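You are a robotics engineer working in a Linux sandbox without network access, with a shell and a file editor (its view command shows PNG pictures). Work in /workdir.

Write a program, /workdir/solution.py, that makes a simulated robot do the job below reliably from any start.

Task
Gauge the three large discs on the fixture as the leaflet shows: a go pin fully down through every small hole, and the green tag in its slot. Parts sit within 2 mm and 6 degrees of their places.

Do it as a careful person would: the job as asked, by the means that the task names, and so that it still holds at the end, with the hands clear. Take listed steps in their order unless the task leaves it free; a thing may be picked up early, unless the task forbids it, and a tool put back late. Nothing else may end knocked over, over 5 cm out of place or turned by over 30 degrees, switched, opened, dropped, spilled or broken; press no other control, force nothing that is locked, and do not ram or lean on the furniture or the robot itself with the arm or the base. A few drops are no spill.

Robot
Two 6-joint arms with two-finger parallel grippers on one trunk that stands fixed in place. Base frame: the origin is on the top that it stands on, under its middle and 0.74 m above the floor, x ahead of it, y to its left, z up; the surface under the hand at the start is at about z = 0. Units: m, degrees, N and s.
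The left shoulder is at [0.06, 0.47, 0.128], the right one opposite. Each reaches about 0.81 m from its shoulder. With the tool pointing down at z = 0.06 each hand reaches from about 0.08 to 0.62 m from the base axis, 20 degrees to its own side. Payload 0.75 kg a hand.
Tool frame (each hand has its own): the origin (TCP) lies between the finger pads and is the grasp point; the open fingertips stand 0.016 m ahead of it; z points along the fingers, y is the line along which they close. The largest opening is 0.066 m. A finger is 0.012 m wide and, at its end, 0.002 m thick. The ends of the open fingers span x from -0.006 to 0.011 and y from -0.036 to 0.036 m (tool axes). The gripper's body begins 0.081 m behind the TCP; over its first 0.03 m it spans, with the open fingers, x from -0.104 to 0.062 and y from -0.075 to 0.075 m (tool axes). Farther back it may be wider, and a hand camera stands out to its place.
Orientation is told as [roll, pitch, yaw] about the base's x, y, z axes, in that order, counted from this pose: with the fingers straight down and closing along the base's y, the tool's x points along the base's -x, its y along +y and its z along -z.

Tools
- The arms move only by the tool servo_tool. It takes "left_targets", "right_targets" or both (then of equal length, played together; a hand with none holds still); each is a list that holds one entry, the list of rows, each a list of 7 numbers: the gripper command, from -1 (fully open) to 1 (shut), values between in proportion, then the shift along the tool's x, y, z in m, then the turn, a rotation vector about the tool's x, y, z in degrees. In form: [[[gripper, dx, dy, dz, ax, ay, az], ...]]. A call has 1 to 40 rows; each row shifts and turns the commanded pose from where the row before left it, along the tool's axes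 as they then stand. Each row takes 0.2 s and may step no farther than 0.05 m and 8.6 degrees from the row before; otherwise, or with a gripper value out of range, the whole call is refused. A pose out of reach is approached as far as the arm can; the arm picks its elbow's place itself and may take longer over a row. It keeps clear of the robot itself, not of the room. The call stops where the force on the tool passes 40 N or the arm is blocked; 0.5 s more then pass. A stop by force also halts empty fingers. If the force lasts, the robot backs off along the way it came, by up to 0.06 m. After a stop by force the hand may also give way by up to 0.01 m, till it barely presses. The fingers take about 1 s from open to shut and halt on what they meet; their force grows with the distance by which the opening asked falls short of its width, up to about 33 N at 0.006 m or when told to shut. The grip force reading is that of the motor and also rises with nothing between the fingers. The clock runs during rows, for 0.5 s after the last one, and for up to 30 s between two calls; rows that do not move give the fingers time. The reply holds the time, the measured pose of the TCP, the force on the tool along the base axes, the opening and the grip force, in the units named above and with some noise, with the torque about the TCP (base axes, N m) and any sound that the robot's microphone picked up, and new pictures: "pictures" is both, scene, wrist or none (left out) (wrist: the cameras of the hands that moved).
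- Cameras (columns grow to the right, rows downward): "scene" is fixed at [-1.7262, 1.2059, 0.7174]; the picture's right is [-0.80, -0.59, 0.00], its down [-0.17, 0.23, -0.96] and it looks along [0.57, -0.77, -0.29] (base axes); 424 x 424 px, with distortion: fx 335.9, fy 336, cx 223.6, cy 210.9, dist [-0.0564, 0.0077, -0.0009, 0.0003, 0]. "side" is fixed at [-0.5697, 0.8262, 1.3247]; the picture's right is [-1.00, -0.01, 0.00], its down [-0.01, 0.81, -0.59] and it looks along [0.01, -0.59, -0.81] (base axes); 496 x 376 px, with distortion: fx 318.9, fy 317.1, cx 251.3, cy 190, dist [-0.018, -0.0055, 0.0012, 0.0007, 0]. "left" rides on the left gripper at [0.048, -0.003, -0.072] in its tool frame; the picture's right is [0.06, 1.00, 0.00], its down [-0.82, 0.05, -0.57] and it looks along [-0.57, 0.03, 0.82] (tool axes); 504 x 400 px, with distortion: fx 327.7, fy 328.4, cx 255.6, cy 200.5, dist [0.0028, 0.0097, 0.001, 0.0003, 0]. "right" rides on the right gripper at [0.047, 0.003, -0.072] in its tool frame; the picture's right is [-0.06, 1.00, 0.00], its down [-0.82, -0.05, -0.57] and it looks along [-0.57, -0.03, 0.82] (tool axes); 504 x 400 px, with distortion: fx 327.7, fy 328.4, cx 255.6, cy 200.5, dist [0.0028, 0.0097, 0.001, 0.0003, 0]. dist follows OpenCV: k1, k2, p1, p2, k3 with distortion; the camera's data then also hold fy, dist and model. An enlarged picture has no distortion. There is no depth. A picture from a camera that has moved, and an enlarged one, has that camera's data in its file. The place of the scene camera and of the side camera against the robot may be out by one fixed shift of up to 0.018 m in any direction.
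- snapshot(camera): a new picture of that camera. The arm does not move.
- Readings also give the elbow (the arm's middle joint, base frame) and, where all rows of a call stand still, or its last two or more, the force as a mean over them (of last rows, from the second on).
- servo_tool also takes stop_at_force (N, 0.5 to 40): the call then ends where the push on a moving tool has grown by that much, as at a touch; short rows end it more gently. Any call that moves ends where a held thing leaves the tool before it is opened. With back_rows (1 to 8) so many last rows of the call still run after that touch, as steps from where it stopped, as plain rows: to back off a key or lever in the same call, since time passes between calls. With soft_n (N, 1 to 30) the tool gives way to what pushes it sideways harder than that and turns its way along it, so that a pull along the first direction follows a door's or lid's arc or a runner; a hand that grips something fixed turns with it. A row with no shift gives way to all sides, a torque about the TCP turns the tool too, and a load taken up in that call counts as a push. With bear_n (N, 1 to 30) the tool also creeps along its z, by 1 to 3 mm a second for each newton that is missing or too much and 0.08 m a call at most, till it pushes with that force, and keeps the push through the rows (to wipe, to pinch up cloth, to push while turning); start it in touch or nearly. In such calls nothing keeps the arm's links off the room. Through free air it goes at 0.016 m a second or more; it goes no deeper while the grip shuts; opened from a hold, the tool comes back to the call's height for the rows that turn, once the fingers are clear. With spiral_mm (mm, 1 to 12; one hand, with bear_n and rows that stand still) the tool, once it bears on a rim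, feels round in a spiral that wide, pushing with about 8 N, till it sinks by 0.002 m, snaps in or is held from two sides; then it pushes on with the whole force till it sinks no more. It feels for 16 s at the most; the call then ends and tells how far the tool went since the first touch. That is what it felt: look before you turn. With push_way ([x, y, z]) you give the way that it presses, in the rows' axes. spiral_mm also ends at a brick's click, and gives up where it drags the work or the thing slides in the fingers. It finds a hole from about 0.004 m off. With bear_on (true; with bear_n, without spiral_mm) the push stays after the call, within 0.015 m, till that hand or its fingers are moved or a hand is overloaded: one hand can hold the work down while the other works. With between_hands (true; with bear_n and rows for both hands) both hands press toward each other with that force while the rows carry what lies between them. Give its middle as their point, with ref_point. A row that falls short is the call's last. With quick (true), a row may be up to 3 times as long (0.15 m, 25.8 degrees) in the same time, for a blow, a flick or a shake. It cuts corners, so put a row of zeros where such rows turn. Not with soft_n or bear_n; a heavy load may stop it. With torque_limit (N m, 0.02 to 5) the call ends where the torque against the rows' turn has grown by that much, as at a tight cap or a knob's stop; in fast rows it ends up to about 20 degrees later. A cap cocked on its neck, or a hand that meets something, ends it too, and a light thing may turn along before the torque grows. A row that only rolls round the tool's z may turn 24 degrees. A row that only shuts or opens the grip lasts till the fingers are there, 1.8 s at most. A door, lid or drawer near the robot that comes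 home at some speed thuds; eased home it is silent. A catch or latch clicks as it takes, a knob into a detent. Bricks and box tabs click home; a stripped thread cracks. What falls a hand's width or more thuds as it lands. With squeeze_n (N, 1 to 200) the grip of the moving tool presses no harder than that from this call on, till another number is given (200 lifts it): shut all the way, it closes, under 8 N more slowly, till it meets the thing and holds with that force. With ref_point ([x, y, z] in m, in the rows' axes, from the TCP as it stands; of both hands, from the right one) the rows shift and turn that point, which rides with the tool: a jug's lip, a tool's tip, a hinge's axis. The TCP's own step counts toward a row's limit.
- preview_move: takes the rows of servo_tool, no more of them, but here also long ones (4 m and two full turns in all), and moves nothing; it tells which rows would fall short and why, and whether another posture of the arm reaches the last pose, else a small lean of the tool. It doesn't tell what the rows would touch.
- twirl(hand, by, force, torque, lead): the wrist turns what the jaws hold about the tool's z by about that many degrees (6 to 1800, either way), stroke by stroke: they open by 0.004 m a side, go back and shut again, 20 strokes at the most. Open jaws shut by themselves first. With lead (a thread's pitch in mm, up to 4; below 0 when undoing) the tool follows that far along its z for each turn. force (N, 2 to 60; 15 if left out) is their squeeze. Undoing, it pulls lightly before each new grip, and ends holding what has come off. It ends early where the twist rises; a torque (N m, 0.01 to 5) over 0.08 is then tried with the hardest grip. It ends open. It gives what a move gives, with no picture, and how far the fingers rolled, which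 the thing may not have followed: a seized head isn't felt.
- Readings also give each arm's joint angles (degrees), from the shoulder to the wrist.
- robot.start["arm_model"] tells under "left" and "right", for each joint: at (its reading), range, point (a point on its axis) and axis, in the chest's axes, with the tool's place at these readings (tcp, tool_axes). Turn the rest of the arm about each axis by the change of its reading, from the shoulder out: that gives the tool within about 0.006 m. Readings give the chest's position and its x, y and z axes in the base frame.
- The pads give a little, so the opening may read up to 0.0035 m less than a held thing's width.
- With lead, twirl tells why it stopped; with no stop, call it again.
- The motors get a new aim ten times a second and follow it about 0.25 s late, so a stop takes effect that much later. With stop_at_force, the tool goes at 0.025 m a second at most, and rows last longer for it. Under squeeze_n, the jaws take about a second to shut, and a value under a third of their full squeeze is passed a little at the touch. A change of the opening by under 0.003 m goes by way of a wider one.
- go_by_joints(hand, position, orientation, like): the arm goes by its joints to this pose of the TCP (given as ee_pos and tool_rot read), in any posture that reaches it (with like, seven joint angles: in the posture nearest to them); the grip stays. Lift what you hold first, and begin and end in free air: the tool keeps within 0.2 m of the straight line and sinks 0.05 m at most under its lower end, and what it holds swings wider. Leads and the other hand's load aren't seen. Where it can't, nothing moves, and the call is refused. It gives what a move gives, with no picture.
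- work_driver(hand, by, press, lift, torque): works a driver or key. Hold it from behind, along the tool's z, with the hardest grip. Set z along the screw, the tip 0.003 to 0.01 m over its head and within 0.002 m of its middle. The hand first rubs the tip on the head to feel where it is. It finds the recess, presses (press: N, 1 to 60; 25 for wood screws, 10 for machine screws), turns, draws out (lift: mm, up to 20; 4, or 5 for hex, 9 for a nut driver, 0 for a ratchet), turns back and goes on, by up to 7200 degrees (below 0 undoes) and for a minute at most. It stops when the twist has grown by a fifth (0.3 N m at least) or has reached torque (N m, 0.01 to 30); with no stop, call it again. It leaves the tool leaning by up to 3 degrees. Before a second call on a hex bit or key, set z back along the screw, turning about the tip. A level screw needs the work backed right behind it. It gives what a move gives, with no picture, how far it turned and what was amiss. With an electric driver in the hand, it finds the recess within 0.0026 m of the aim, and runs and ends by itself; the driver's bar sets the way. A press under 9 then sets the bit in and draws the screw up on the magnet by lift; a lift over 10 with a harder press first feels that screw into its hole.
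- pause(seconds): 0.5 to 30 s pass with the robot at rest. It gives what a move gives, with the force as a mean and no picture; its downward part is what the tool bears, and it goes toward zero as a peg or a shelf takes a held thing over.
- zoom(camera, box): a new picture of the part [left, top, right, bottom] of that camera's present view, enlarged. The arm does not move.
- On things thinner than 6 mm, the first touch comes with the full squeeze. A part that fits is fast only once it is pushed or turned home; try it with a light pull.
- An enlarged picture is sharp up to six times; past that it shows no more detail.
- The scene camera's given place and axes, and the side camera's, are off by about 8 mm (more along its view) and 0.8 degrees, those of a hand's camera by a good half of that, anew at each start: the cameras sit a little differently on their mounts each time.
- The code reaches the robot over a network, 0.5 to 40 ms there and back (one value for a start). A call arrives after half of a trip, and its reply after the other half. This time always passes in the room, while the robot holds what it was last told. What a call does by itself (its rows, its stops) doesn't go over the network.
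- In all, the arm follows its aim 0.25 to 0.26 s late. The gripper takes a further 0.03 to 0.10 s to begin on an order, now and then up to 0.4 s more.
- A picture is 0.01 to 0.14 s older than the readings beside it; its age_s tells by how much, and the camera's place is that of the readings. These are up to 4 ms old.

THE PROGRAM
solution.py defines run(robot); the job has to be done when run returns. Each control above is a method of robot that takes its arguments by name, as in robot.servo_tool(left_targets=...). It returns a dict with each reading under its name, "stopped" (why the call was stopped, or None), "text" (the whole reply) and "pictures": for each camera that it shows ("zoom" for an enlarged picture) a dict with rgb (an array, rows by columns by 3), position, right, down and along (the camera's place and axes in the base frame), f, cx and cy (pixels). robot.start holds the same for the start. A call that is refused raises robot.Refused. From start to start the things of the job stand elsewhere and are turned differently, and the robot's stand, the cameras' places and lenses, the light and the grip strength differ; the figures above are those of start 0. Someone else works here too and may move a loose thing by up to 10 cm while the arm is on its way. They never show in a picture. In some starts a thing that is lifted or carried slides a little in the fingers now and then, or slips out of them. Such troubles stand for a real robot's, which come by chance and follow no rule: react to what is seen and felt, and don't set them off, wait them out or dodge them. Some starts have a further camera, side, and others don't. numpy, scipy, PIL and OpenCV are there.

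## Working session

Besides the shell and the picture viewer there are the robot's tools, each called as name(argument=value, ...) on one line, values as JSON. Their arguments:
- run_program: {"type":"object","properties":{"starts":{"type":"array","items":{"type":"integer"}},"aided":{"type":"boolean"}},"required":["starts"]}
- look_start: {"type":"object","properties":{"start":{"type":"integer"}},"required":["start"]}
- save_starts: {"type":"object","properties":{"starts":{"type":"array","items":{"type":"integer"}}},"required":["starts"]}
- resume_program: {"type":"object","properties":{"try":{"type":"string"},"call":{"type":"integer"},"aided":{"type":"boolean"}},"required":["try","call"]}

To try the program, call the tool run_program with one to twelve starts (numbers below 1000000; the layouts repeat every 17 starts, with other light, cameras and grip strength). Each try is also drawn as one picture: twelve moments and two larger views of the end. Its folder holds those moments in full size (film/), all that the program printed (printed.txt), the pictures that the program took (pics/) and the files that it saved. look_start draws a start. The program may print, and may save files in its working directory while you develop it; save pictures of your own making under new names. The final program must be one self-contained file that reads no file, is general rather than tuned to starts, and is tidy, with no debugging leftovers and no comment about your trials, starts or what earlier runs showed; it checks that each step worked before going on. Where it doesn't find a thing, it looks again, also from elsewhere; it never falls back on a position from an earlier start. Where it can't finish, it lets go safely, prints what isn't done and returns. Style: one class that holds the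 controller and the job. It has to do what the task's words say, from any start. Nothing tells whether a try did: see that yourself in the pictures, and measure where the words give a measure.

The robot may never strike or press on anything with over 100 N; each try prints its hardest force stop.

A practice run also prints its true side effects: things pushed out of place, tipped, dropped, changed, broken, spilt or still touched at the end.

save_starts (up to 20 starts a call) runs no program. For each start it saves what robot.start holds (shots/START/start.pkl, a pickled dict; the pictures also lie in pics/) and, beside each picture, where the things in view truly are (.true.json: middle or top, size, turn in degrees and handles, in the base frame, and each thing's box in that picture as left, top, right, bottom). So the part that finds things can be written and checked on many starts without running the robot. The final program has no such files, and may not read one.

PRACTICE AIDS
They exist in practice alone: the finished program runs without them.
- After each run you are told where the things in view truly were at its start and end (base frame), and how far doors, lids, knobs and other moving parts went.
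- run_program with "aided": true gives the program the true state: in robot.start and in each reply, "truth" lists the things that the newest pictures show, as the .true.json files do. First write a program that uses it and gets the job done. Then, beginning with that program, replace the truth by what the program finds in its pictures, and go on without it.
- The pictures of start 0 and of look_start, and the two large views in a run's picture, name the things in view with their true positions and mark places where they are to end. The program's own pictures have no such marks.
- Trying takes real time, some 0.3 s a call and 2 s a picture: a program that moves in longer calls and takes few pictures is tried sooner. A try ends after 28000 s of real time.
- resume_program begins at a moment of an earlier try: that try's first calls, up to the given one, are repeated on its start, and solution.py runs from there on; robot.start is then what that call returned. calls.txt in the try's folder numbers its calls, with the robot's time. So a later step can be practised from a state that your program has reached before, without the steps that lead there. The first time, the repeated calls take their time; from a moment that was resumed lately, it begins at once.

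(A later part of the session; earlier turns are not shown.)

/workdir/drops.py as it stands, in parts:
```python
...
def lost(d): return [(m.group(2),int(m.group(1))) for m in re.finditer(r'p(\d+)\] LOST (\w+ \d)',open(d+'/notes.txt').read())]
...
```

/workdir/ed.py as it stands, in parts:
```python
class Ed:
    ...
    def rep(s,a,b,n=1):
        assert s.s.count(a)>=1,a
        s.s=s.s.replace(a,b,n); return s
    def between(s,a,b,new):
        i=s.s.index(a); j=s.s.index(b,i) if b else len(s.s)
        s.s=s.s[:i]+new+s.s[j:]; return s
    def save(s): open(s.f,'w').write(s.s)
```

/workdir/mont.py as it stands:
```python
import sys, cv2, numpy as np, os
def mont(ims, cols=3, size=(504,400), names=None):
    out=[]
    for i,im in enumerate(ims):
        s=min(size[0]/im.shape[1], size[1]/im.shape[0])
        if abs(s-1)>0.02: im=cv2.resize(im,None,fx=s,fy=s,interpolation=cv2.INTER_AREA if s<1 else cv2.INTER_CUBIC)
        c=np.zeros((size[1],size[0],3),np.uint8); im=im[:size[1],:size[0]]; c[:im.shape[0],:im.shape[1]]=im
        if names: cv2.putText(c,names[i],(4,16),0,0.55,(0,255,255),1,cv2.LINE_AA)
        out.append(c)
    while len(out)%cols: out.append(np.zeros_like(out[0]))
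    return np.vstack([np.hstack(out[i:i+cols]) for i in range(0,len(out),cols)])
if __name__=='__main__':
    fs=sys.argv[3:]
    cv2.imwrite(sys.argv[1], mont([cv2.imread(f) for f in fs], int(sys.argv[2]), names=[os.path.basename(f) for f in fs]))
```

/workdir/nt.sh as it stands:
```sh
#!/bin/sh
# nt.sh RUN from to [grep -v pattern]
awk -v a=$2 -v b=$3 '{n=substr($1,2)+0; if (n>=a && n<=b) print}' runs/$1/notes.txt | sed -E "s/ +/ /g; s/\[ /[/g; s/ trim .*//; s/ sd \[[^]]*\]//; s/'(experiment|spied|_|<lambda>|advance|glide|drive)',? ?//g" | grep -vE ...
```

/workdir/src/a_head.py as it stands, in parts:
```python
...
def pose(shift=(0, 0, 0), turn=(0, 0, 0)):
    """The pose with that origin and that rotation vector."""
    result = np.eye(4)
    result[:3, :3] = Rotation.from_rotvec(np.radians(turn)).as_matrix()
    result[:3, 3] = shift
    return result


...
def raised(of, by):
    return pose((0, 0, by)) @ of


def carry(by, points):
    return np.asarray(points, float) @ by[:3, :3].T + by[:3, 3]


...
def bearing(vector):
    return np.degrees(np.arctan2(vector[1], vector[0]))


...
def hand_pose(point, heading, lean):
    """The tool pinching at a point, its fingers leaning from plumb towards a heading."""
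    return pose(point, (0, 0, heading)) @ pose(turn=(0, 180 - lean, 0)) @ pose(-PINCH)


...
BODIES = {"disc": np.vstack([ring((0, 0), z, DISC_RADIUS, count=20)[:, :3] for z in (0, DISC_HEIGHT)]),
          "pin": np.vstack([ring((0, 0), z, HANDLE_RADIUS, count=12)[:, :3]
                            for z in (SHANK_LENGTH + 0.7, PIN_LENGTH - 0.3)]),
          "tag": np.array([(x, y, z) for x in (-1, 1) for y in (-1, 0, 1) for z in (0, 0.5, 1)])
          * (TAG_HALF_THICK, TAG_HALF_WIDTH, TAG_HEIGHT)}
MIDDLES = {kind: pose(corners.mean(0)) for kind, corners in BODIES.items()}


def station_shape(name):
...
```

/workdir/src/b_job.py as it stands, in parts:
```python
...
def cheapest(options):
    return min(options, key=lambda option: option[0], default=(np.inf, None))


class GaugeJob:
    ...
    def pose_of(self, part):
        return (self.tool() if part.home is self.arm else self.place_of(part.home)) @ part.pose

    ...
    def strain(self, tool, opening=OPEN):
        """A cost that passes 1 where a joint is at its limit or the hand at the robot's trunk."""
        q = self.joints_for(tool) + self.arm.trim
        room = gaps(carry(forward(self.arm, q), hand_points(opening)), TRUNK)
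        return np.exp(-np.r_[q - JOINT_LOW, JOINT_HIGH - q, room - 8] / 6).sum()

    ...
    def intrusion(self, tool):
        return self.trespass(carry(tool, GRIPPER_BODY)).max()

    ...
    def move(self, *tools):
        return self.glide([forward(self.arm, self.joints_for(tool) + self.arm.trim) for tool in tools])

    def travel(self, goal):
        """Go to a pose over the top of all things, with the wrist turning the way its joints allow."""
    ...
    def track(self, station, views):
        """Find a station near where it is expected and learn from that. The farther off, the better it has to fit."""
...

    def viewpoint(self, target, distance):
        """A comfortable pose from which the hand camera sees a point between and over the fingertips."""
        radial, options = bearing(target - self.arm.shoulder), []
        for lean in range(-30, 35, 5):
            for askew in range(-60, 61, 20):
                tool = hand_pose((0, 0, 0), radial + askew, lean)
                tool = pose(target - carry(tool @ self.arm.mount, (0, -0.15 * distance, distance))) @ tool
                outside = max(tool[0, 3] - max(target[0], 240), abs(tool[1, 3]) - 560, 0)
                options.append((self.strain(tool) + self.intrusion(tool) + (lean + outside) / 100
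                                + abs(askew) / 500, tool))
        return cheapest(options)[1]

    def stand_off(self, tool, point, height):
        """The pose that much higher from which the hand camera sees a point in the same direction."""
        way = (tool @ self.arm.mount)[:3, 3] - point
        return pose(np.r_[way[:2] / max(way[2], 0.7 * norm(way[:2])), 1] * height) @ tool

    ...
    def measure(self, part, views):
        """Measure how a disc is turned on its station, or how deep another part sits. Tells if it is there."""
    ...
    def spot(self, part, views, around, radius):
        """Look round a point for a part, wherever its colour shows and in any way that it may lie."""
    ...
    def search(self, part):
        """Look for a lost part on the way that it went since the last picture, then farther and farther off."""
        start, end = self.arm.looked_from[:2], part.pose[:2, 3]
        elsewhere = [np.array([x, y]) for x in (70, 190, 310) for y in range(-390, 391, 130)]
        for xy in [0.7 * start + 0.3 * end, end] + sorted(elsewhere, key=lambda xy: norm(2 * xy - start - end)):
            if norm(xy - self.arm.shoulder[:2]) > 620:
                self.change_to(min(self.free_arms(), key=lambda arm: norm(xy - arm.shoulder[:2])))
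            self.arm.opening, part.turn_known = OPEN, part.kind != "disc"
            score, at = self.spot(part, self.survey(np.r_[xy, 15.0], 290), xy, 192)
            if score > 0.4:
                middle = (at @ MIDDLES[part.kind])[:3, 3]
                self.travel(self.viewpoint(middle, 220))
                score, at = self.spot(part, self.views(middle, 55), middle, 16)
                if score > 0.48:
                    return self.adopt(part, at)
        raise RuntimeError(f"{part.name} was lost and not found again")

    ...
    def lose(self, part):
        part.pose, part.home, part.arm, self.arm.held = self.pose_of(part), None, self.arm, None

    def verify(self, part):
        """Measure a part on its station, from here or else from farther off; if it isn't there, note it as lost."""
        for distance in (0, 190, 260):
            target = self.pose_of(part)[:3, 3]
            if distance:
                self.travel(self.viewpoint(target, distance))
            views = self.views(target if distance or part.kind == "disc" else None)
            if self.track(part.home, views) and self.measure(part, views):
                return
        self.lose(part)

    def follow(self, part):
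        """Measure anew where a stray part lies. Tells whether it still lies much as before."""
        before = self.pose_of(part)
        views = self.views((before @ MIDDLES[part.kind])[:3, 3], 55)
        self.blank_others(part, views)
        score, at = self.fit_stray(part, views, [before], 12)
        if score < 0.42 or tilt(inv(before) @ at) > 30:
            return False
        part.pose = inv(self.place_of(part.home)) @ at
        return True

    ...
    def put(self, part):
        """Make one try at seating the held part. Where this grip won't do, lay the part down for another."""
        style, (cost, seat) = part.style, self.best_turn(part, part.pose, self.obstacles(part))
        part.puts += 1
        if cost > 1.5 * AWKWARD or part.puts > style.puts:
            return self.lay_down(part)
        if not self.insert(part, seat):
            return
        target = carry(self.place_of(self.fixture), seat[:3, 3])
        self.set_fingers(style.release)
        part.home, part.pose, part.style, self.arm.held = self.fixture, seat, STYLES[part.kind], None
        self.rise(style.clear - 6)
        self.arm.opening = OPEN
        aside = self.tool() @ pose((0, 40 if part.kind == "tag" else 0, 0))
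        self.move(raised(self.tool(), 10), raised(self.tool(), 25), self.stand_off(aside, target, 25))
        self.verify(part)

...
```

View /workdir/my/a.png

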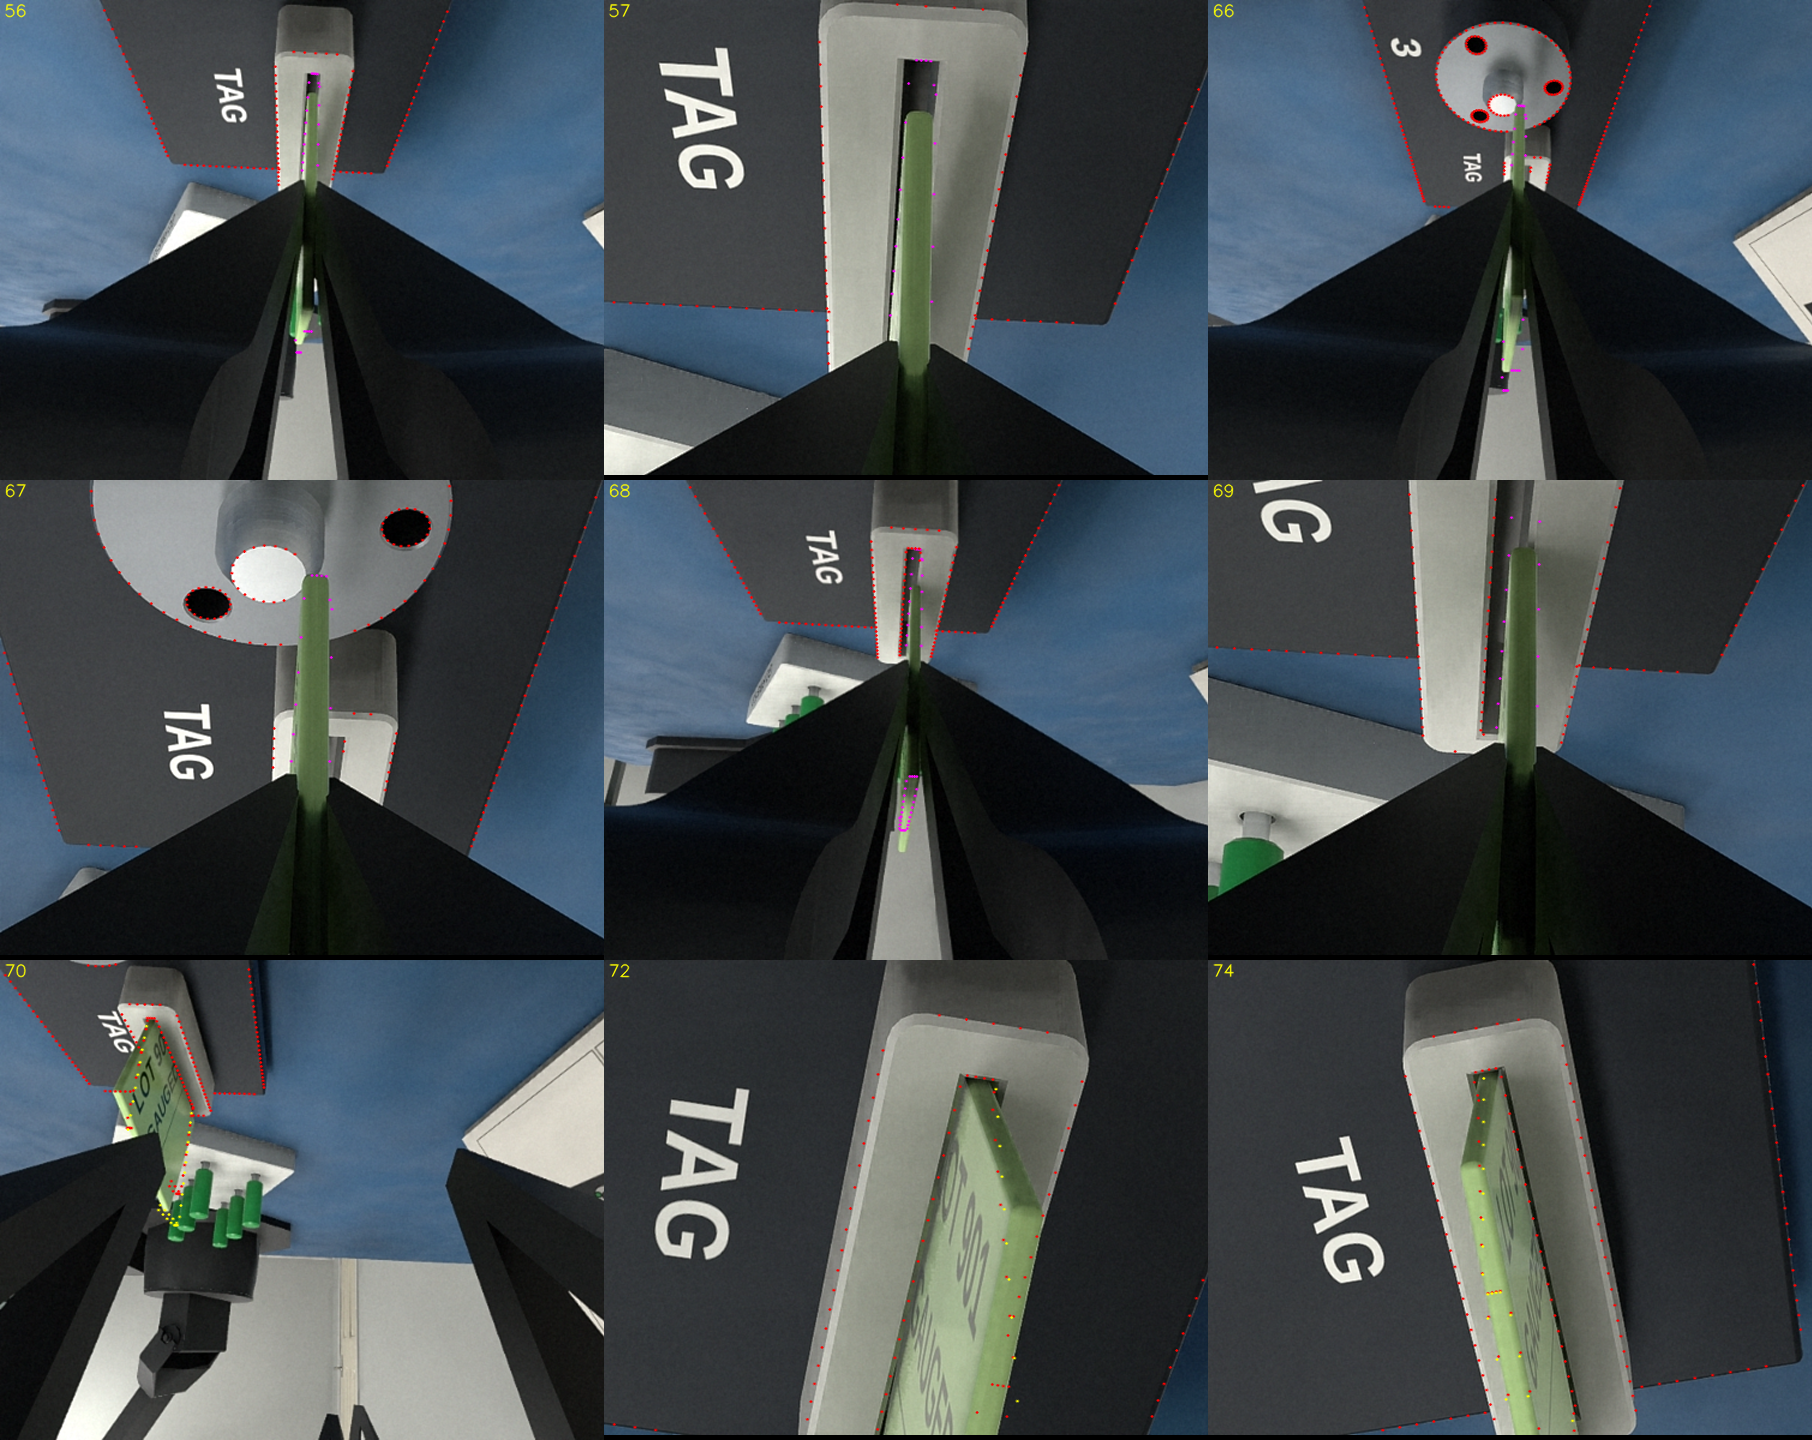

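```bash
cd /workdir && ls runs/036_start237/film; W=220 ./nt.sh 036_start237 20 100; python show.py 036_start237 4 0.95 13:25 71 73
```

```text
00_0s.png
01_28s.png
02_48s.png
03_78s.png
04_107s.png
05_135s.png
06_163s.png
07_204s.png
08_256s.png
09_319s.png
10_378s.png
11_466s.png
[20 p9] see left stand 636 0.92 innov [-0.4 7.9 -0.6 2. 0.1 0.5] at [57.1 284.4 24.7]
[20 p9] ===== tag 1 from stand t 39.3
[20 p9] PLAN left tag cost 0.42 lean 15.0 heading -65.33 q [82. -32. 155. -6. 43. 20.] strain 0.15 gap 17.72
[22 p10] see left stand 295 0.95 innov [1.4 3.2 -0.2 -0.8 -0.1 0.5] at [56. 283.2 23.3]
[24 p10] settle True 1 from [2.6 2. -0.1] to [2.4 0.2 1.1] [-0.2 -0.7 0.4]
[25 p11] see left stand 275 0.96 innov [-0.5 0.5 0.1 -0.2 -0.3 -0.2] at [55.7 283.6 22.8]
[26 p11] settle True 1 from [2.9 -0. 1.1] to [0.4 -1.3 0.7] [-0.3 -0.1 -0.1]
[31 p11] ease (0.4 -1.4 36.8 F2) (0.9 2.0 28.2 F4) (1.3 0.5 20.6 F6) (1.8 -0.1 12.2 F5) (0.4 0.4 3.4 F5) (0.5 -0.6 -1.5 F5)
[32 p11] fingers 0 1.1 32.8
[33 p12] see left stand 169 0.93 innov [-0.3 0.6 0.2 -0.2 -0. 0. ] at [55.2 283.6 22.7]
[35 p12] ease (-0.0 -0.0 -13.0 F5) (0.0 0.4 -5.8 F-7) (0.3 -0.4 0.2 F-7)
[35 p12] ===== tag 1 from left t 56.2
[36 p12] LAY tag 1 lean 14.51
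[37 p12] settle True 0 from [2. 3. 0.9] to [2. 3. 0.9] [1. -0.7 0.2]
[41 p12] ease (2.0 3.0 20.9 F4) (2.0 2.3 14.3 F4) (1.2 0.9 10.0 F4) (1.2 -0.2 4.4 F4) (0.9 0.4 0.6 F4)
[42 p12] fingers 66.0 65.5 0.1
[46 p12] ease (-0.0 0.0 -30.0 F5) (1.5 -0.2 -19.9 F-7) (0.0 0.3 -11.9 F-6) (-0.2 -0.7 -5.4 F-6) (-0.6 -0.6 0.9 F-6)
[46 p12] LAY done True [271. 120. 22.] tilt 65 way 151
[46 p12] ===== tag 1 from None t 80.2
[46 p12] SEARCH tag 1
[48 p13] see left fixture 286 0.99 innov [-0.2 2.1 -5.9 -0.2 0.4 0.2] at [100.8 -11.1 0.2]
[48 p13] stray 2284 0.52 [242.8 142.1 27.4] tilt 88 way -29
[51 p15] see left fixture 197 0.99 innov [2. 0.7 1. 1.1 0.8 0.5] at [99.5 -10.6 -0.1]
[51 p15] see left stand 112 0.99 innov [-3. -0.5 -0.5 -1. 0.2 0. ] at [51.5 287.3 22.5]
[51 p15] stray 228 0.62 [239. 143. 37.5] tilt 5 way -59
[51 p15] PLAN left tag cost 0.69 lean 35.0 heading -28.87 q [76. 1. 132. -44. 35. 80.] strain 0.03 gap 36.12
[51 p15] PLAN right tag cost 129.47 lean 25.0 heading -27.7 q [81. 69. 11. -21. 104. 105.] strain 63.67 gap 36.45
[51 p15] ===== tag 1 from fixture t 94.8
[51 p15] PLAN left tag cost 0.69 lean 35.0 heading -28.87 q [76. 1. 132. -44. 35. 80.] strain 0.03 gap 36.12
[54 p17] stray 1 0.66 [237.3 141.2 27.3] tilt 4 way 155 moved [-2.8 -0.1 -10.2 -7.6 2.1 -0.3]
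[57 p17] settle True 2 from [-0.6 3.7 1.1] to [1. 1. -0.3] [-0.1 0.1 0.4]
[59 p19] stray 1 0.64 [232.6 142.4 28.7] tilt 3 way 148 moved [-1.2 4.6 1.7 0.9 0.4 0.3]
[60 p19] settle True 1 from [5.5 -0.1 -2. ] to [-0. 0.3 -0.9] [-0.1 -0.1 -0.1]
[69 p19] ease (0.0 0.3 37.1 F3) (0.4 1.6 32.0 F4) (0.9 0.2 28.1 F5) (1.2 -0.3 25.3 F5) (1.2 0.5 19.9 F4) (0.1 -0.0 16.3 F4) (0.3 0.3 12.1 F5) (0.1 -0.8 8.3 F4) (0.7 -0.2 3.5 F4) (0.6 -0.2 -0.6 F4)
[70 p19] fingers 0 1.1 33.2
[72 p21] stray 1 0.39 [235.3 140.6 29.9] tilt 3 way 163 moved [-0.3 -3.3 1. -0.2 -0.7 -0.4]
[74 p21] ease (0.0 -0.0 -13.0 F3) (1.7 -1.9 -2.3 F-7) (0.7 -1.2 0.8 F-7)
[74 p21] ===== tag 1 from left t 119.7
[77 p23] held tag 155 null 34 15 0.37 best 34 15 0.37 moved [-0.2 -0. 0.1 0. -0. -0. ] foot [8.4 -0. 44.2] w 1.1
[77 p23] see left fixture 415 1.0 innov [0.8 3.9 1.5 -0.5 -0. -0.1] at [100.7 -10.4 -0.4]
[80 p23] settle True 2 from [-3.6 0.3 -3.1] to [-0.1 0.3 -1.3] [0.2 0. -0. ]
[82 p25] held tag SLID 155 null 36 15 8.84 best 39 15 1.32 moved [1.1 -0. 2.3 0. -0.2 -0. ] foot [9.6 -0. 46.5] w 1.1
[82 p25] see left fixture 247 1.0 innov [0.7 1.1 0.7 -0.2 0.2 -0. ] at [101.4 -10.3 -0.4]
[84 p25] settle True 2 from [1. 0.3 -4.8] to [-0.2 -0.3 -0.8] [0.1 -0.2 -0.1]
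[94 p25] ease (-0.4 -0.4 17.9 F1) (-0.5 -0.2 17.6 F3) (-0.6 -0.5 15.5 F5) (-0.8 0.7 12.6 F5) (-0.8 0.0 11.9 F5) (-0.7 -0.9 11.3 F6) (-0.6 -1.5 11.2 F7) (-0.7 -2.1 11.0 F9) (-0.6 -2.4 10.7 F9) (-0.7 -2.0 10.2 F8) (-0.5 -1
[96 p25] ease (-0.1 -0.0 -10.8 F10) (2.2 -0.2 -2.5 F-7) (2.5 -0.3 0.4 F-7)
[96 p25] ===== tag 1 from left t 147.2
[99 p27] held tag SLID 155 null 34 20 0.56 best 35 14 0.61 moved [-1.4 -0. -2.3 -0. 0.5 -0. ] foot [8.5 -0. 44.1] w 1.1
[99 p27] see left fixture 409 1.0 innov [-0.1 -0.1 -0.3 -0. -0.1 -0. ] at [101.4 -10.4 -0.4]
```

View /workdir/my/a.png

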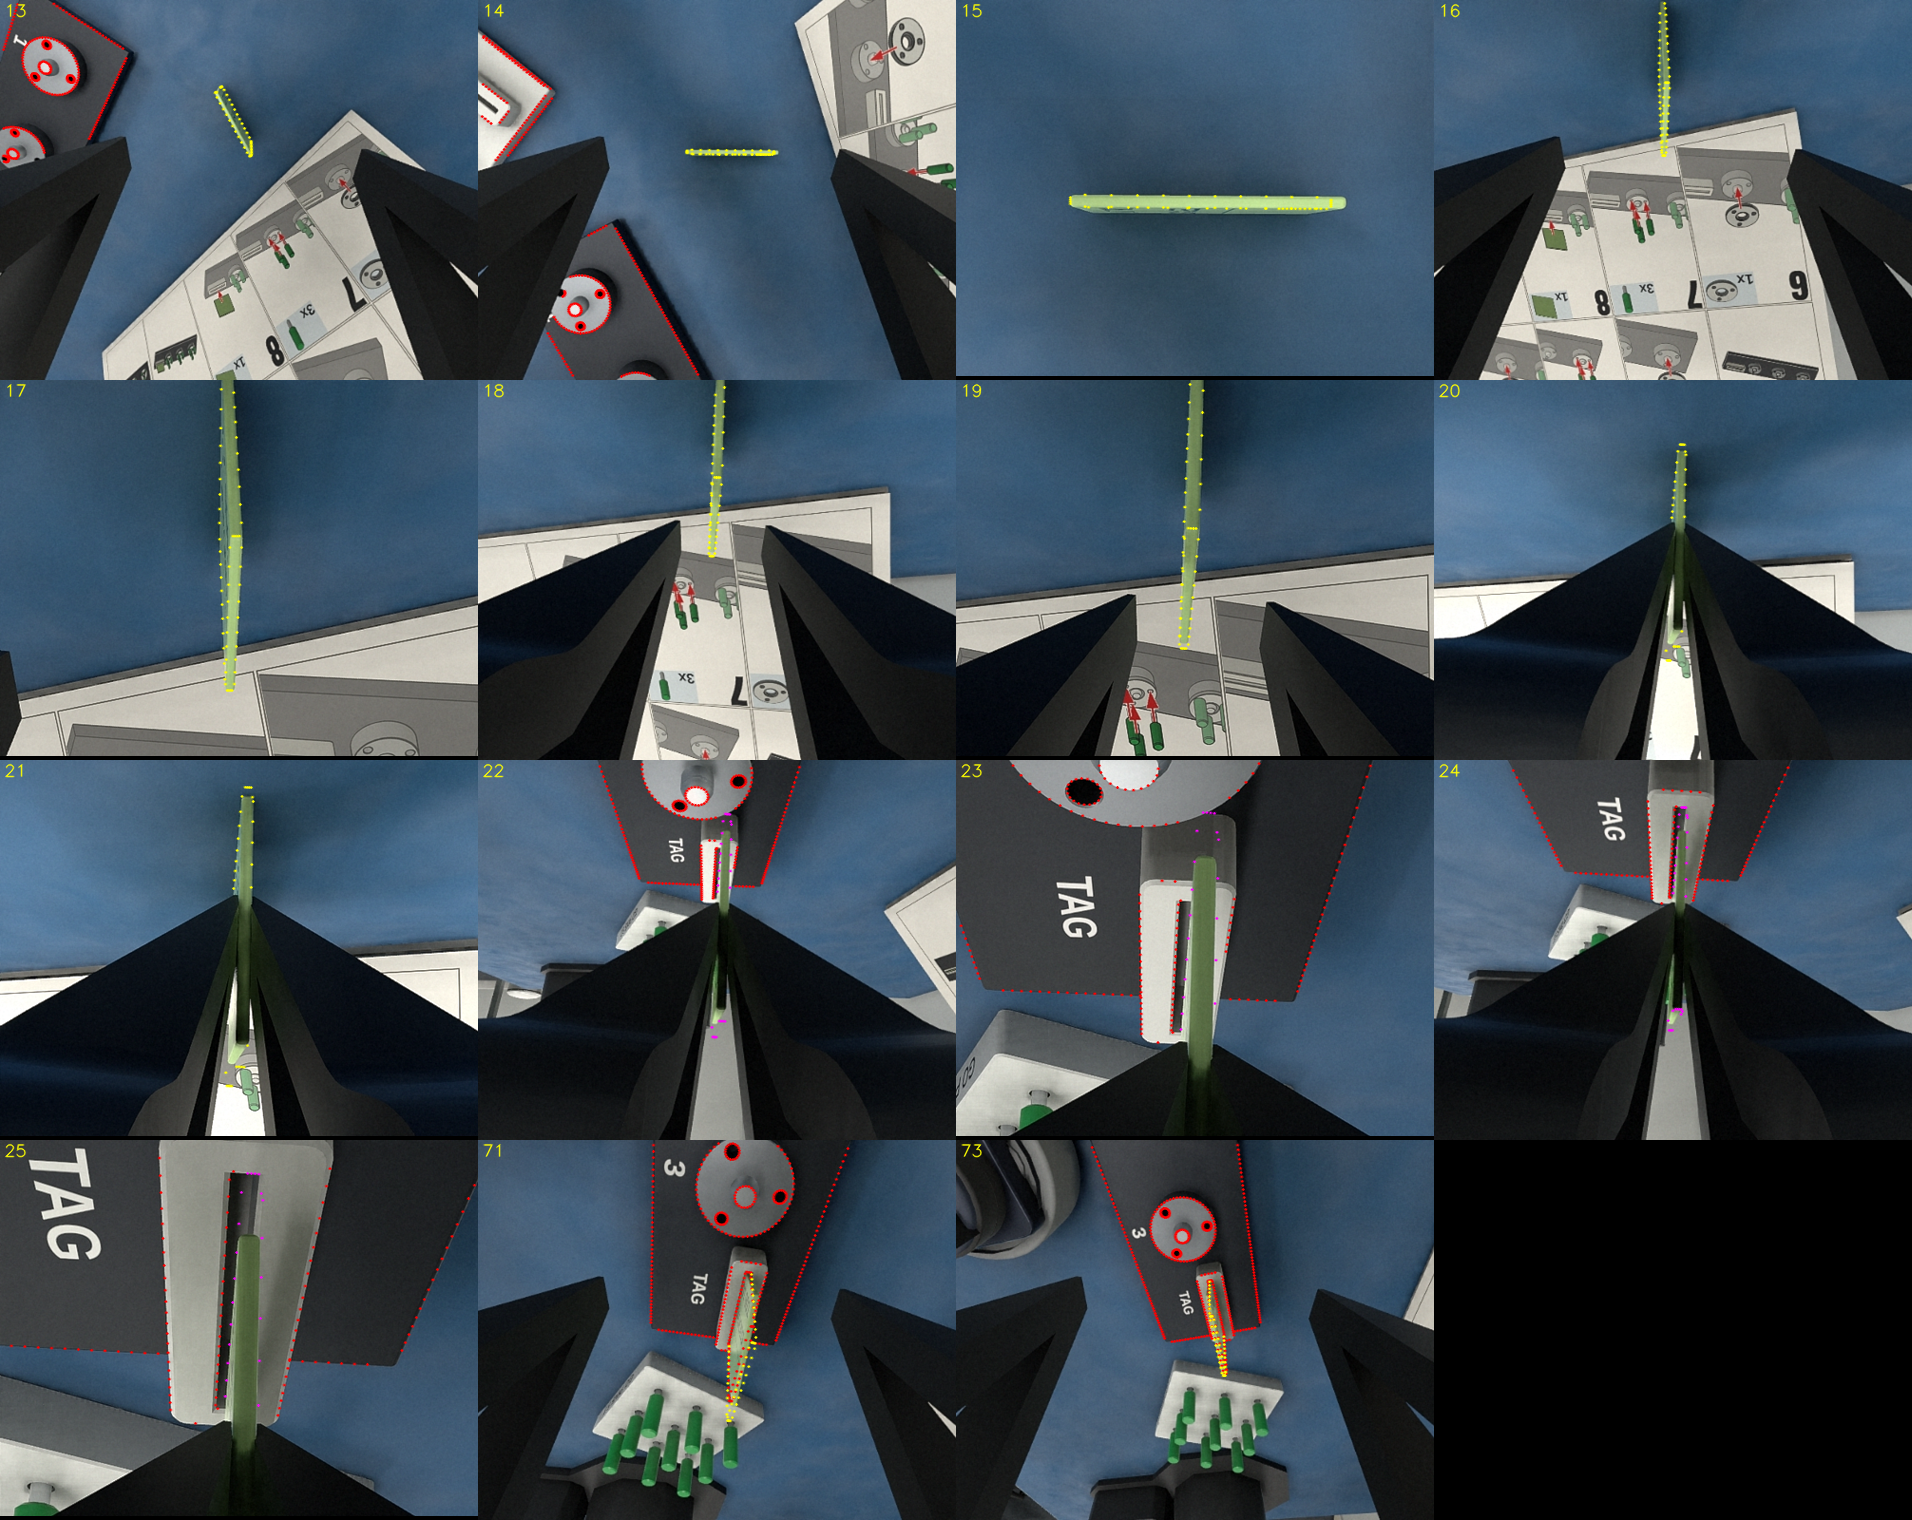

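```bash
cd /workdir && cp src/a_head.py src/a_head_v9.py; cp src/b_job.py src/b_job_v9.py; cat ed.py; cat src/c_dev.py | head -n 150; cat src/e12.py; grep -h "measure tag" runs/03[3456]*/notes.txt | cut -c1-120
```

```text
class Ed:
    def __init__(s,f): s.f='/workdir/'+f; s.s=open(s.f).read()
    def rep(s,a,b,n=1):
        assert s.s.count(a)>=1,a
        s.s=s.s.replace(a,b,n); return s
    def between(s,a,b,new):
        i=s.s.index(a); j=s.s.index(b,i) if b else len(s.s)
        s.s=s.s[:i]+new+s.s[j:]; return s
    def save(s): open(s.f,'w').write(s.s)


# ======== development wrapper (not part of the final program)
import copy, os, pickle, sys, traceback
np.set_printoptions(suppress=True, linewidth=220, precision=2)
DEV = SimpleNamespace(log=[], notes=[], n=0, job=None, looks=[], fits=[], pic=0, all=[], drop=False, rng=None, cuts=None)


def note(*a):
    DEV.notes.append(f"[{DEV.n} p{DEV.pic}] " + " ".join(str(np.round(x, 2)) if isinstance(x, (float, np.ndarray)) else str(x) for x in a))


class Recorder:
    def __init__(s, robot):
        s.robot, s.start, s.Refused = robot, robot.start, robot.Refused
        DEV.log.append({k: v for k, v in robot.start.items() if k != "pictures"})

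    def let_slip(s, k):
        DEV.drop = False; arm = DEV.job.arm; key = arm.name + "_targets"; rows = [list(r) for r in k[key][0]]
        DEV.rng = DEV.rng or np.random.default_rng(int(s.start["pictures"]["left"]["rgb"].sum()))
        cut = int(DEV.rng.integers(1, len(rows) - 1)) if DEV.rng.random() < 0.6 else int(DEV.rng.integers(1, 4))
        if DEV.cuts: cut = min(int(DEV.rng.integers(*DEV.cuts)), len(rows) - 2)
        rows = rows[:cut + 4]; aim = DEV.log[-1]["aims"][arm.name]
        for i, row in enumerate(rows):
            aim = aim @ pose(1000 * np.array(row[1:4]), row[4:])
            if i >= cut: row[0] = 1 - 2 * (arm.held.style.width + 8) / OPEN
        r = s.robot.servo_tool(**{key: [rows]}); step = twist(inv(aim) @ read_pose(r, arm.name))
        s.robot.servo_tool(**{key: [[[1.0, *(step[:3] / 4000).tolist(), *(step[3:] / 4).tolist()]] * 4]})
        DEV.n += 1; DEV.log.append(dict(DEV.log[-1], pictures={}))
        return dict(r, **{"stopped": f"DEV SLIP in row {cut}", arm.name + "_gripper_width": 0.0})

    def __getattr__(s, name):
        def call(**k):
            if name == "servo_tool" and DEV.drop and DEV.job.arm.held and len(list(k.values())[0][0]) > 7:
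                r = s.let_slip(k)
            else:
                r = getattr(s.robot, name)(**k)
            DEV.n += 1
            d = dict(r); d["call"] = (name, k); d["pictures"] = {}
            for c, p in (r.get("pictures") or {}).items():
                DEV.pic += 1
                p["id"] = DEV.pic
                d["pictures"][c] = {a: b for a, b in p.items() if a != "rgb"}
            f = sys._getframe(1); st = []
            while f and f.f_code.co_name != "run":
                st.append(f.f_code.co_name); f = f.f_back
            d["stack"] = st[::-1]
            if DEV.job: d["aims"] = {a.name: a.aim for a in DEV.job.arms}
            DEV.log.append(d)
            if r.get("stopped"): note("STOPPED", st[::-1], r["stopped"])
            for line in r.get("text", "").splitlines():
                if "sound" in line or "heard" in line or "out of reach" in line: note("TEXT", st[::-1][1:], line[:250])
            return r
        return call


_make_view, _fit_shape = make_view, fit_shape


def make_view(p, *a):
    v = _make_view(p, *a); v.id = p.get("id"); return v


def fit_shape(views, shape, *a, **k):
    r = _fit_shape(views, shape, *a, **k); r.views, r.shape = views, shape; DEV.last = r; DEV.all.append(r); del DEV.all[:-400]; return r


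def keep(tag, fit):
    e = np.vstack(fit.shape[0]); e = e[unhidden(e[:, :3], inv(fit.pose)[:3, 3], fit.shape[1])]
    for v in fit.views:
        DEV.fits.append((v.id, tag, visible_edges(v, e, fit.pose)[1].astype(np.float32)))


def spy(name):
    def deco(after):
        old = getattr(GaugeJob, name, None)
        if old:
            def spied(self, *a, **k):
                return after(self, lambda: old(self, *a, **k), *a, **k)
            setattr(GaugeJob, name, spied)
    return deco


@spy("views")
def _(self, go, *a, **k):
    v = go()
    DEV.looks.append(dict(ids=[x.id for x in v], arm=self.arm.name, call=DEV.n, free=[cv2.imencode(".png", x.free)[1] for x in v],
                          job=copy.deepcopy({k: x for k, x in self.__dict__.items() if k not in ("robot", "reading")}),
                          reading={k: x for k, x in self.reading.items() if k != "pictures"}))
    return v


@spy("learn")
def _(self, go, station, fit, pivot):
    a = twist(inv(fit.pose @ pivot) @ inv(self.camera()) @ self.place_of(station) @ pivot)
    r = go(); keep(station.name, fit)
    note("  see", self.arm.name, station.name, fit.count, float(fit.share), "innov", a.round(1), "at", self.arm.state[station.states].round(1))
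    return r


@spy("track")
def _(self, go, station, *a, **k):
    r = go()
    if not r and sys._getframe(2).f_code.co_name != "blank_others": note("  TRACK FAILED", station.name, DEV.last.count, float(DEV.last.share)); keep("failed", DEV.last)
    return r


@spy("fit_held")
def _(self, go, *a, **k):
    arm = self.arm; part = arm.held; a = arm.gripped; DEV.all = []; r = go(); slid = arm.gripped is not a; P = pose(PINCH)
    f = next((f for f in DEV.all if np.allclose(arm.mount @ f.pose, part.pose)), DEV.all[1]); keep("held", f)
    note("  held", part.kind, "SLID" if slid else "", "" if r else "FAILED", len(DEV.all) // 2, "null", DEV.all[1].count, DEV.all[1].misses, float(DEV.all[1].surprise), "best", f.count, f.misses, float(f.surprise),
         "moved", twist(inv(P) @ part.pose @ inv(a) @ P).round(1), "foot", part.pose[:3, 3].round(1), "w", self.width())
    return r


@spy("measure")
def _(self, go, part, *a, **k):
    DEV.all = []; r = go(); f = max(DEV.all, key=lambda f: f.share); keep("part", f)
    note("  measure", part.name, r, f.count, np.array([x.share for x in DEV.all][:4]), float(f.share), twist(inv(part.seat) @ part.pose if part.home is self.fixture else part.pose).round(1)); return r


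@spy("ease")
def _(self, go, goal, point=PINCH, *a, **k):
    n = len(DEV.log); first = self.reading; r = go(); keep_ = self.reading; out = []; key = self.arm.name + "_force"
    for d in [first] + DEV.log[n:]:
        if key in d:
            self.reading = d; out.append("(%.1f %.1f %.1f F%.0f)" % (*(carry(self.tool(), point) - goal), d[key][2]))
    self.reading = keep_; note("  ease", " ".join(out)); return r


@spy("advance")
def _(self, go, part, *a, **k):
    note("=====", part.name, "from", part.home and part.home.name, "t", self.reading["time"]); return go()


@spy("fit_mount")
def _(self, go):
    DEV.all = []; r = go(); f = max(DEV.all, key=lambda f: f.share); keep("held", f); note("MOUNT", self.arm.name, r, float(f.share)); return r


@spy("find")
def _(self, go, station, *a, **k):
    note("FIND", station.name); return go()


@spy("settle")
def _(self, go, goal, within, point=PINCH, *a, **k):
    n = DEV.n; e0 = carry(self.tool(), point) - carry(goal, point); r = go(); t = self.tool()
    note("  settle", r, DEV.n - n, "from", e0.round(1), "to", (carry(t, point) - carry(goal, point)).round(1), twist(t @ inv(goal))[3:].round(1), "trim", self.arm.trim)


def experiment(self):
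    GaugeJob.unseated = lambda self: [p for p in self.every("tag") if not self.is_seated(p)]
    old = GaugeJob.put
    done = []
    def put(self, part):
        if not done:
            done.append(1)
            style, (cost, seat) = part.style, self.best_turn(part, part.pose, self.obstacles(part))
            mouth = raised(self.place_of(self.fixture) @ seat, style.depth)
            self.travel(self.stand_off(mouth @ inv(part.pose), mouth[:3, 3], 42))
            part.puts = 99
        return old(self, part)
    GaugeJob.put = put
    self.work()
    print("tries", self.parts[-1].tries)
[872 p214]   measure tag 1 True 28 [0.97 0.67 0.48 0.5 ] 0.97 [-0.   0.  -0.4 -0.  -0.3  0. ]
[706 p183]   measure tag 1 True 29 [1.   0.97 0.59 0.42] 1.0 [-0.1  0.   0.1  0.2 -0.2 -0.4]
[882 p236]   measure tag 1 True 40 [0.91 0.76 0.56 0.67] 0.91 [ -0.    0.    0.4  -0.3  -0.9 179.9]
[667 p179]   measure tag 1 True 35 [1.   0.95 0.67 0.53] 1.0 [-0.1  0.  -0.4  0.2 -0.2 -0.2]
[111 p30]   measure tag 1 True 29 [0.91 0.73 0.84 0.81] 0.91 [-0.   0.  -0.9  0.8 -0.6 -0.5]
[132 p33]   measure tag 1 True 41 [0.95 0.66 0.69 0.81] 0.95 [   0.1   -0.     0.3    0.2    0.5 -179.7]
[392 p113]   measure tag 1 True 43 [0.98 0.61 0.94 0.49] 0.98 [ 0.  -0.1  0.1 -0.2 -0.2  0.3]
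[334 p86]   measure tag 1 True 35 [0.8  0.35 0.44 0.51] 0.8 [-0.1 -0.   0.  -0.3 -0.6  0.4]
[92 p25]   measure tag 1 True 39 [0.89 0.57 0.54 0.53] 0.89 [ 0.  -0.2  0.1 -0.4 -0.4  0.9]
[98 p26]   measure tag 1 True 24 [0.89 0.7  0.62 0.5 ] 0.89 [-0.1  0.   0.1 -0.2  0.2 -0.5]
[88 p21]   measure tag 1 True 30 [0.9  0.91 0.58 0.56] 0.91 [-0.2  0.  -0.1  0.2 -0.1 -0.5]
[141 p33]   measure tag 1 True 29 [0.94 0.69 0.53 0.52] 0.94 [-0.1  0.  -0.2  0.1 -0.2 -0.7]
[76 p20]   measure tag 1 True 30 [0.97 0.58 0.56 0.71] 0.97 [-0.1  0.  -0.2  0.1 -0.  -0.4]
[65 p17]   measure tag 1 True 31 [0.91 0.7  0.76 0.74] 0.91 [-0.3  0.1 -0.   0.3  1.1 -0.4]
[61 p17]   measure tag 1 True 23 [0.92 0.75 0.79 0.6 ] 0.92 [-0.1  0.  -0.1  0.1 -0.1 -0.5]
[168 p45]   measure tag 1 True 35 [0.95 0.8  0.66 0.69] 0.95 [-0.2  0.   0.1  0.1  0.4 -0.3]
[146 p38]   measure tag 1 True 42 [1.   0.6  0.67 0.61] 1.0 [  0.1  -0.    0.1  -0.1   0.  179.7]
[336 p70]   measure tag 1 False 16 [0.41 0.41 0.4  0.48] 0.48 [0. 0. 0. 0. 0. 0.]
[339 p72]   measure tag 1 False 31 [0.43 0.46 0.49 0.52] 0.52 [0. 0. 0. 0. 0. 0.]
[342 p74]   measure tag 1 True 45 [0.68 0.68 0.6  0.6 ] 0.68 [ 0.6 -0.3  1.7 -0.9 -1.  -1.3]
[226 p59]   measure tag 1 True 43 [0.82 0.84 0.73 0.71] 0.84 [ 0.   0.2  1.4 -1.2 -0.3  0.2]
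[122 p34]   measure tag 1 True 28 [0.93 0.91 0.62 0.39] 0.93 [-0.1 -0.1  1.6 -0.1  1.   0. ]
[114 p30]   measure tag 1 True 41 [0.98 0.74 0.33 0.32] 0.98 [   0.    -0.     0.4    0.2    0.5 -179.9]
```

```bash
cd /workdir && python - <<'E'
from ed import Ed
a=Ed('src/a_head.py')
a.rep('''MIDDLES = {kind: pose(corners.mean(0)) for kind, corners in BODIES.items()}
''','''MIDDLES = {kind: pose(corners.mean(0)) for kind, corners in BODIES.items()}
FACES = {"disc": (0, 0, 1), "pin": (0, 0, 0), "tag": (1, 0, 0)}
''').save()
e=Ed('src/b_job.py')
e.between('    def viewpoint(self','    def stand_off(', '''    def viewpoint(self, target, distance, face=(0, 0, 0)):
        """A comfortable pose from which the hand camera sees a point over the fingertips, and a face not edge-on."""
        radial, options = bearing(target - self.arm.shoulder), []
        for lean in range(-30, 35, 5):
            for askew in range(-60, 61, 20):
                tool = hand_pose((0, 0, 0), radial + askew, lean)
                tool = pose(target - carry(tool @ self.arm.mount, (0, -0.15 * distance, distance))) @ tool
                outside = max(tool[0, 3] - max(target[0], 240), abs(tool[1, 3]) - 560, 0)
                facing = abs(((tool @ self.arm.mount)[:3, 3] - target) @ face) / distance
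                options.append((self.strain(tool) + self.intrusion(tool) + (lean + outside) / 100
                                + abs(askew) / 500 - 2 * min(facing, 0.5), tool))
        return cheapest(options)[1]

    def inspect(self, part, at, distance, radius):
        """Go and look at a part that is thought to have that pose."""
        middle = (at @ MIDDLES[part.kind])[:3, 3]
        self.travel(self.viewpoint(middle, distance, at[:3, :3] @ FACES[part.kind]))
        return self.views(middle, radius)

''')
e.rep('''                middle = (at @ MIDDLES[part.kind])[:3, 3]
                self.travel(self.viewpoint(middle, 220))
                score, at = self.spot(part, self.views(middle, 55), middle, 16)
''','''                score, at = self.spot(part, self.inspect(part, at, 220, 55), (at @ MIDDLES[part.kind])[:3, 3], 16)
''')
e.between('    def verify(self','    def follow(','''    def verify(self, part):
        """Measure a part on its station, or else note it as lost. From where it is gripped the tag shows no face."""
        for distance in (200, 240, 280) if part.kind == "tag" else (0, 180, 250):
            at = self.pose_of(part)
            if distance:
                views = self.inspect(part, at, distance, 55 if part.kind == "tag" else 32)
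            else:
                views = self.views(at[:3, 3] if part.kind == "disc" else None)
            if self.track(part.home, views) and self.measure(part, views):
                return
        self.lose(part)

''')
e.rep('''        aside = self.tool() @ pose((0, 40 if part.kind == "tag" else 0, 0))
        self.move(raised(self.tool(), 10), raised(self.tool(), 25), self.stand_off(aside, target, 25))
''','''        self.move(raised(self.tool(), 10), raised(self.tool(), 25), self.stand_off(self.tool(), target, 25))
''')
e.save()
E
cat off.py; ls runs | grep -E "^03[0134]" | tr '\n' ' '; sed -n 150,220p src/c_dev.py
```

```text
"""replay looks of a run offline"""
import glob,pickle,sys,time,copy,numpy as np,cv2
exec(open('src/a_head.py').read()); exec(open('src/b_job.py').read())
from show import files
np.set_printoptions(suppress=True,linewidth=200,precision=2)
def looks(run,want=lambda J,l:True):
    d='runs/'+run if not run.startswith('runs') else run; D=pickle.load(open(d+'/log.pkl','rb')); F=files(d)
    P={p['id']:p for r in D['log'] for p in r.get('pictures',{}).values()}
    B={h:white_balance(dict(rgb=cv2.imread([f for f in F[1:] if h in f][0])[...,::-1])) for h in HANDS if any(h in f for f in F[1:])}
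    for l in D['looks']:
        J=GaugeJob.__new__(GaugeJob); J.__dict__.update(l['job']); J.reading=l['reading']
        for p in J.parts: p.style=STYLES['fallen tag' if p.style.width==50 else p.kind]; p.turn_known|=p.kind!='disc'
        J.__dict__.setdefault('bare',np.ones(BENCH_GRID.shape[:2],np.uint8))
        if not want(J,l): continue
        V=[]
        for i,f in zip(l['ids'],l['free']):
            v=make_view(dict(P[i],rgb=cv2.imread(F[i])[...,::-1]),getattr(J.arm,'balance',B[J.arm.name])); v.free=cv2.imdecode(f,0); v.slopes=[s*v.free[...,None] for s in v.slopes]; v.id=i; V.append(v)
        yield J,V,l
def draw(v,shape,at,k=2,im=None,col=(255,0,255)):
    if im is None: im=cv2.resize(v.rgb[...,::-1].clip(0,255).astype(np.uint8),None,fx=k,fy=k,interpolation=cv2.INTER_CUBIC)
    e=np.vstack(shape[0]); e=e[unhidden(e[:,:3],inv(at)[:3,3],shape[1])]
    for u in visible_edges(v,e,at)[1]: cv2.circle(im,(int(round(((u[0]+.5)*k-.5)*16)),int(round(((u[1]+.5)*k-.5)*16))),14,col,-1,cv2.LINE_AA,4)
    return im
030_start14 030_start201 030_start206 030_start212 030_start222 030_start223 030_start227 030_start237 031_start300 031_start301 031_start302 031_start303 031_start304 031_start305 031_start306 031_start307 031_start308 031_start309 031_start310 031_start311 033_start237 033_start303 033_start314 033_start315 034_start212 034_start223 034_start237 034_start301 034_start303 034_start306 034_start310 034_start315     note("  settle", r, DEV.n - n, "from", e0.round(1), "to", (carry(t, point) - carry(goal, point)).round(1), twist(t @ inv(goal))[3:].round(1), "trim", self.arm.trim)
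    return r


@spy("set_fingers")
def _(self, go, opening, *a, **k):
    r = go(); note("  fingers", opening, self.width(), self.reading[self.arm.name + "_gripper_force"]); return r


@spy("plan_grip")
def _(self, go, part, *a, **k):
    c, g = r = go()
    if g is not None:
        t = self.pose_of(part) @ g
        note("PLAN", self.arm.name, part.kind, "cost", float(c), "lean", float(np.degrees(np.arctan2(-g[2, 0], -g[2, 2]))), "heading", float(bearing(t[:, 1]) - 90), "q", inverse(self.arm, t).round(), "strain", float(self.strain(t)),
             "gap", float(gaps(carry(t, hand_points(part.style.opening)), self.obstacles(part)).min()))
    return r


@spy("fit_stray")
def _(self, go, part, views, guesses, *a, **k):
    score, at = r = go()
    if at is None: note("  stray none"); return r
    seen = inv(self.camera()) @ at; keep("part", SimpleNamespace(shape=PART_SHAPES[part.kind](inv(seen)[:3, 3]), pose=seen, views=views))
    M = MIDDLES[part.kind]
    note("  stray", len(guesses), float(score), (at @ M)[:3, 3].round(1), "tilt", round(tilt(at)), "way", round(bearing(at[:, 2])), *(["moved", twist(inv(guesses[0] @ M) @ at @ M).round(1)] if len(guesses) == 1 else []))
    return r


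@spy("search")
def _(self, go, part, *a, **k):
    note("SEARCH", part.name); return go()


@spy("lay_down")
def _(self, go, part, *a, **k):
    note("LAY", part.name, "lean", float(bearing(-part.pose[[2, 0], 2]))); r = go(); note("LAY done", part.home is None, part.pose[:3, 3].round(), "tilt", round(tilt(part.pose)), "way", round(bearing(part.pose[:, 2]))); return r


def run(robot):
    DEV.job = job = GaugeJob(Recorder(robot))
    try:
        experiment(job)
    except Exception:
        note(traceback.format_exc()); print(traceback.format_exc()[-600:])
    finally:
        open("notes.txt", "w").write("\n".join(DEV.notes) + "\n")
        pickle.dump(dict(log=DEV.log, looks=DEV.looks, fits=DEV.fits), open("log.pkl", "wb"))
        print("calls", DEV.n, "pictures", DEV.pic, "time", job.reading["time"])
```

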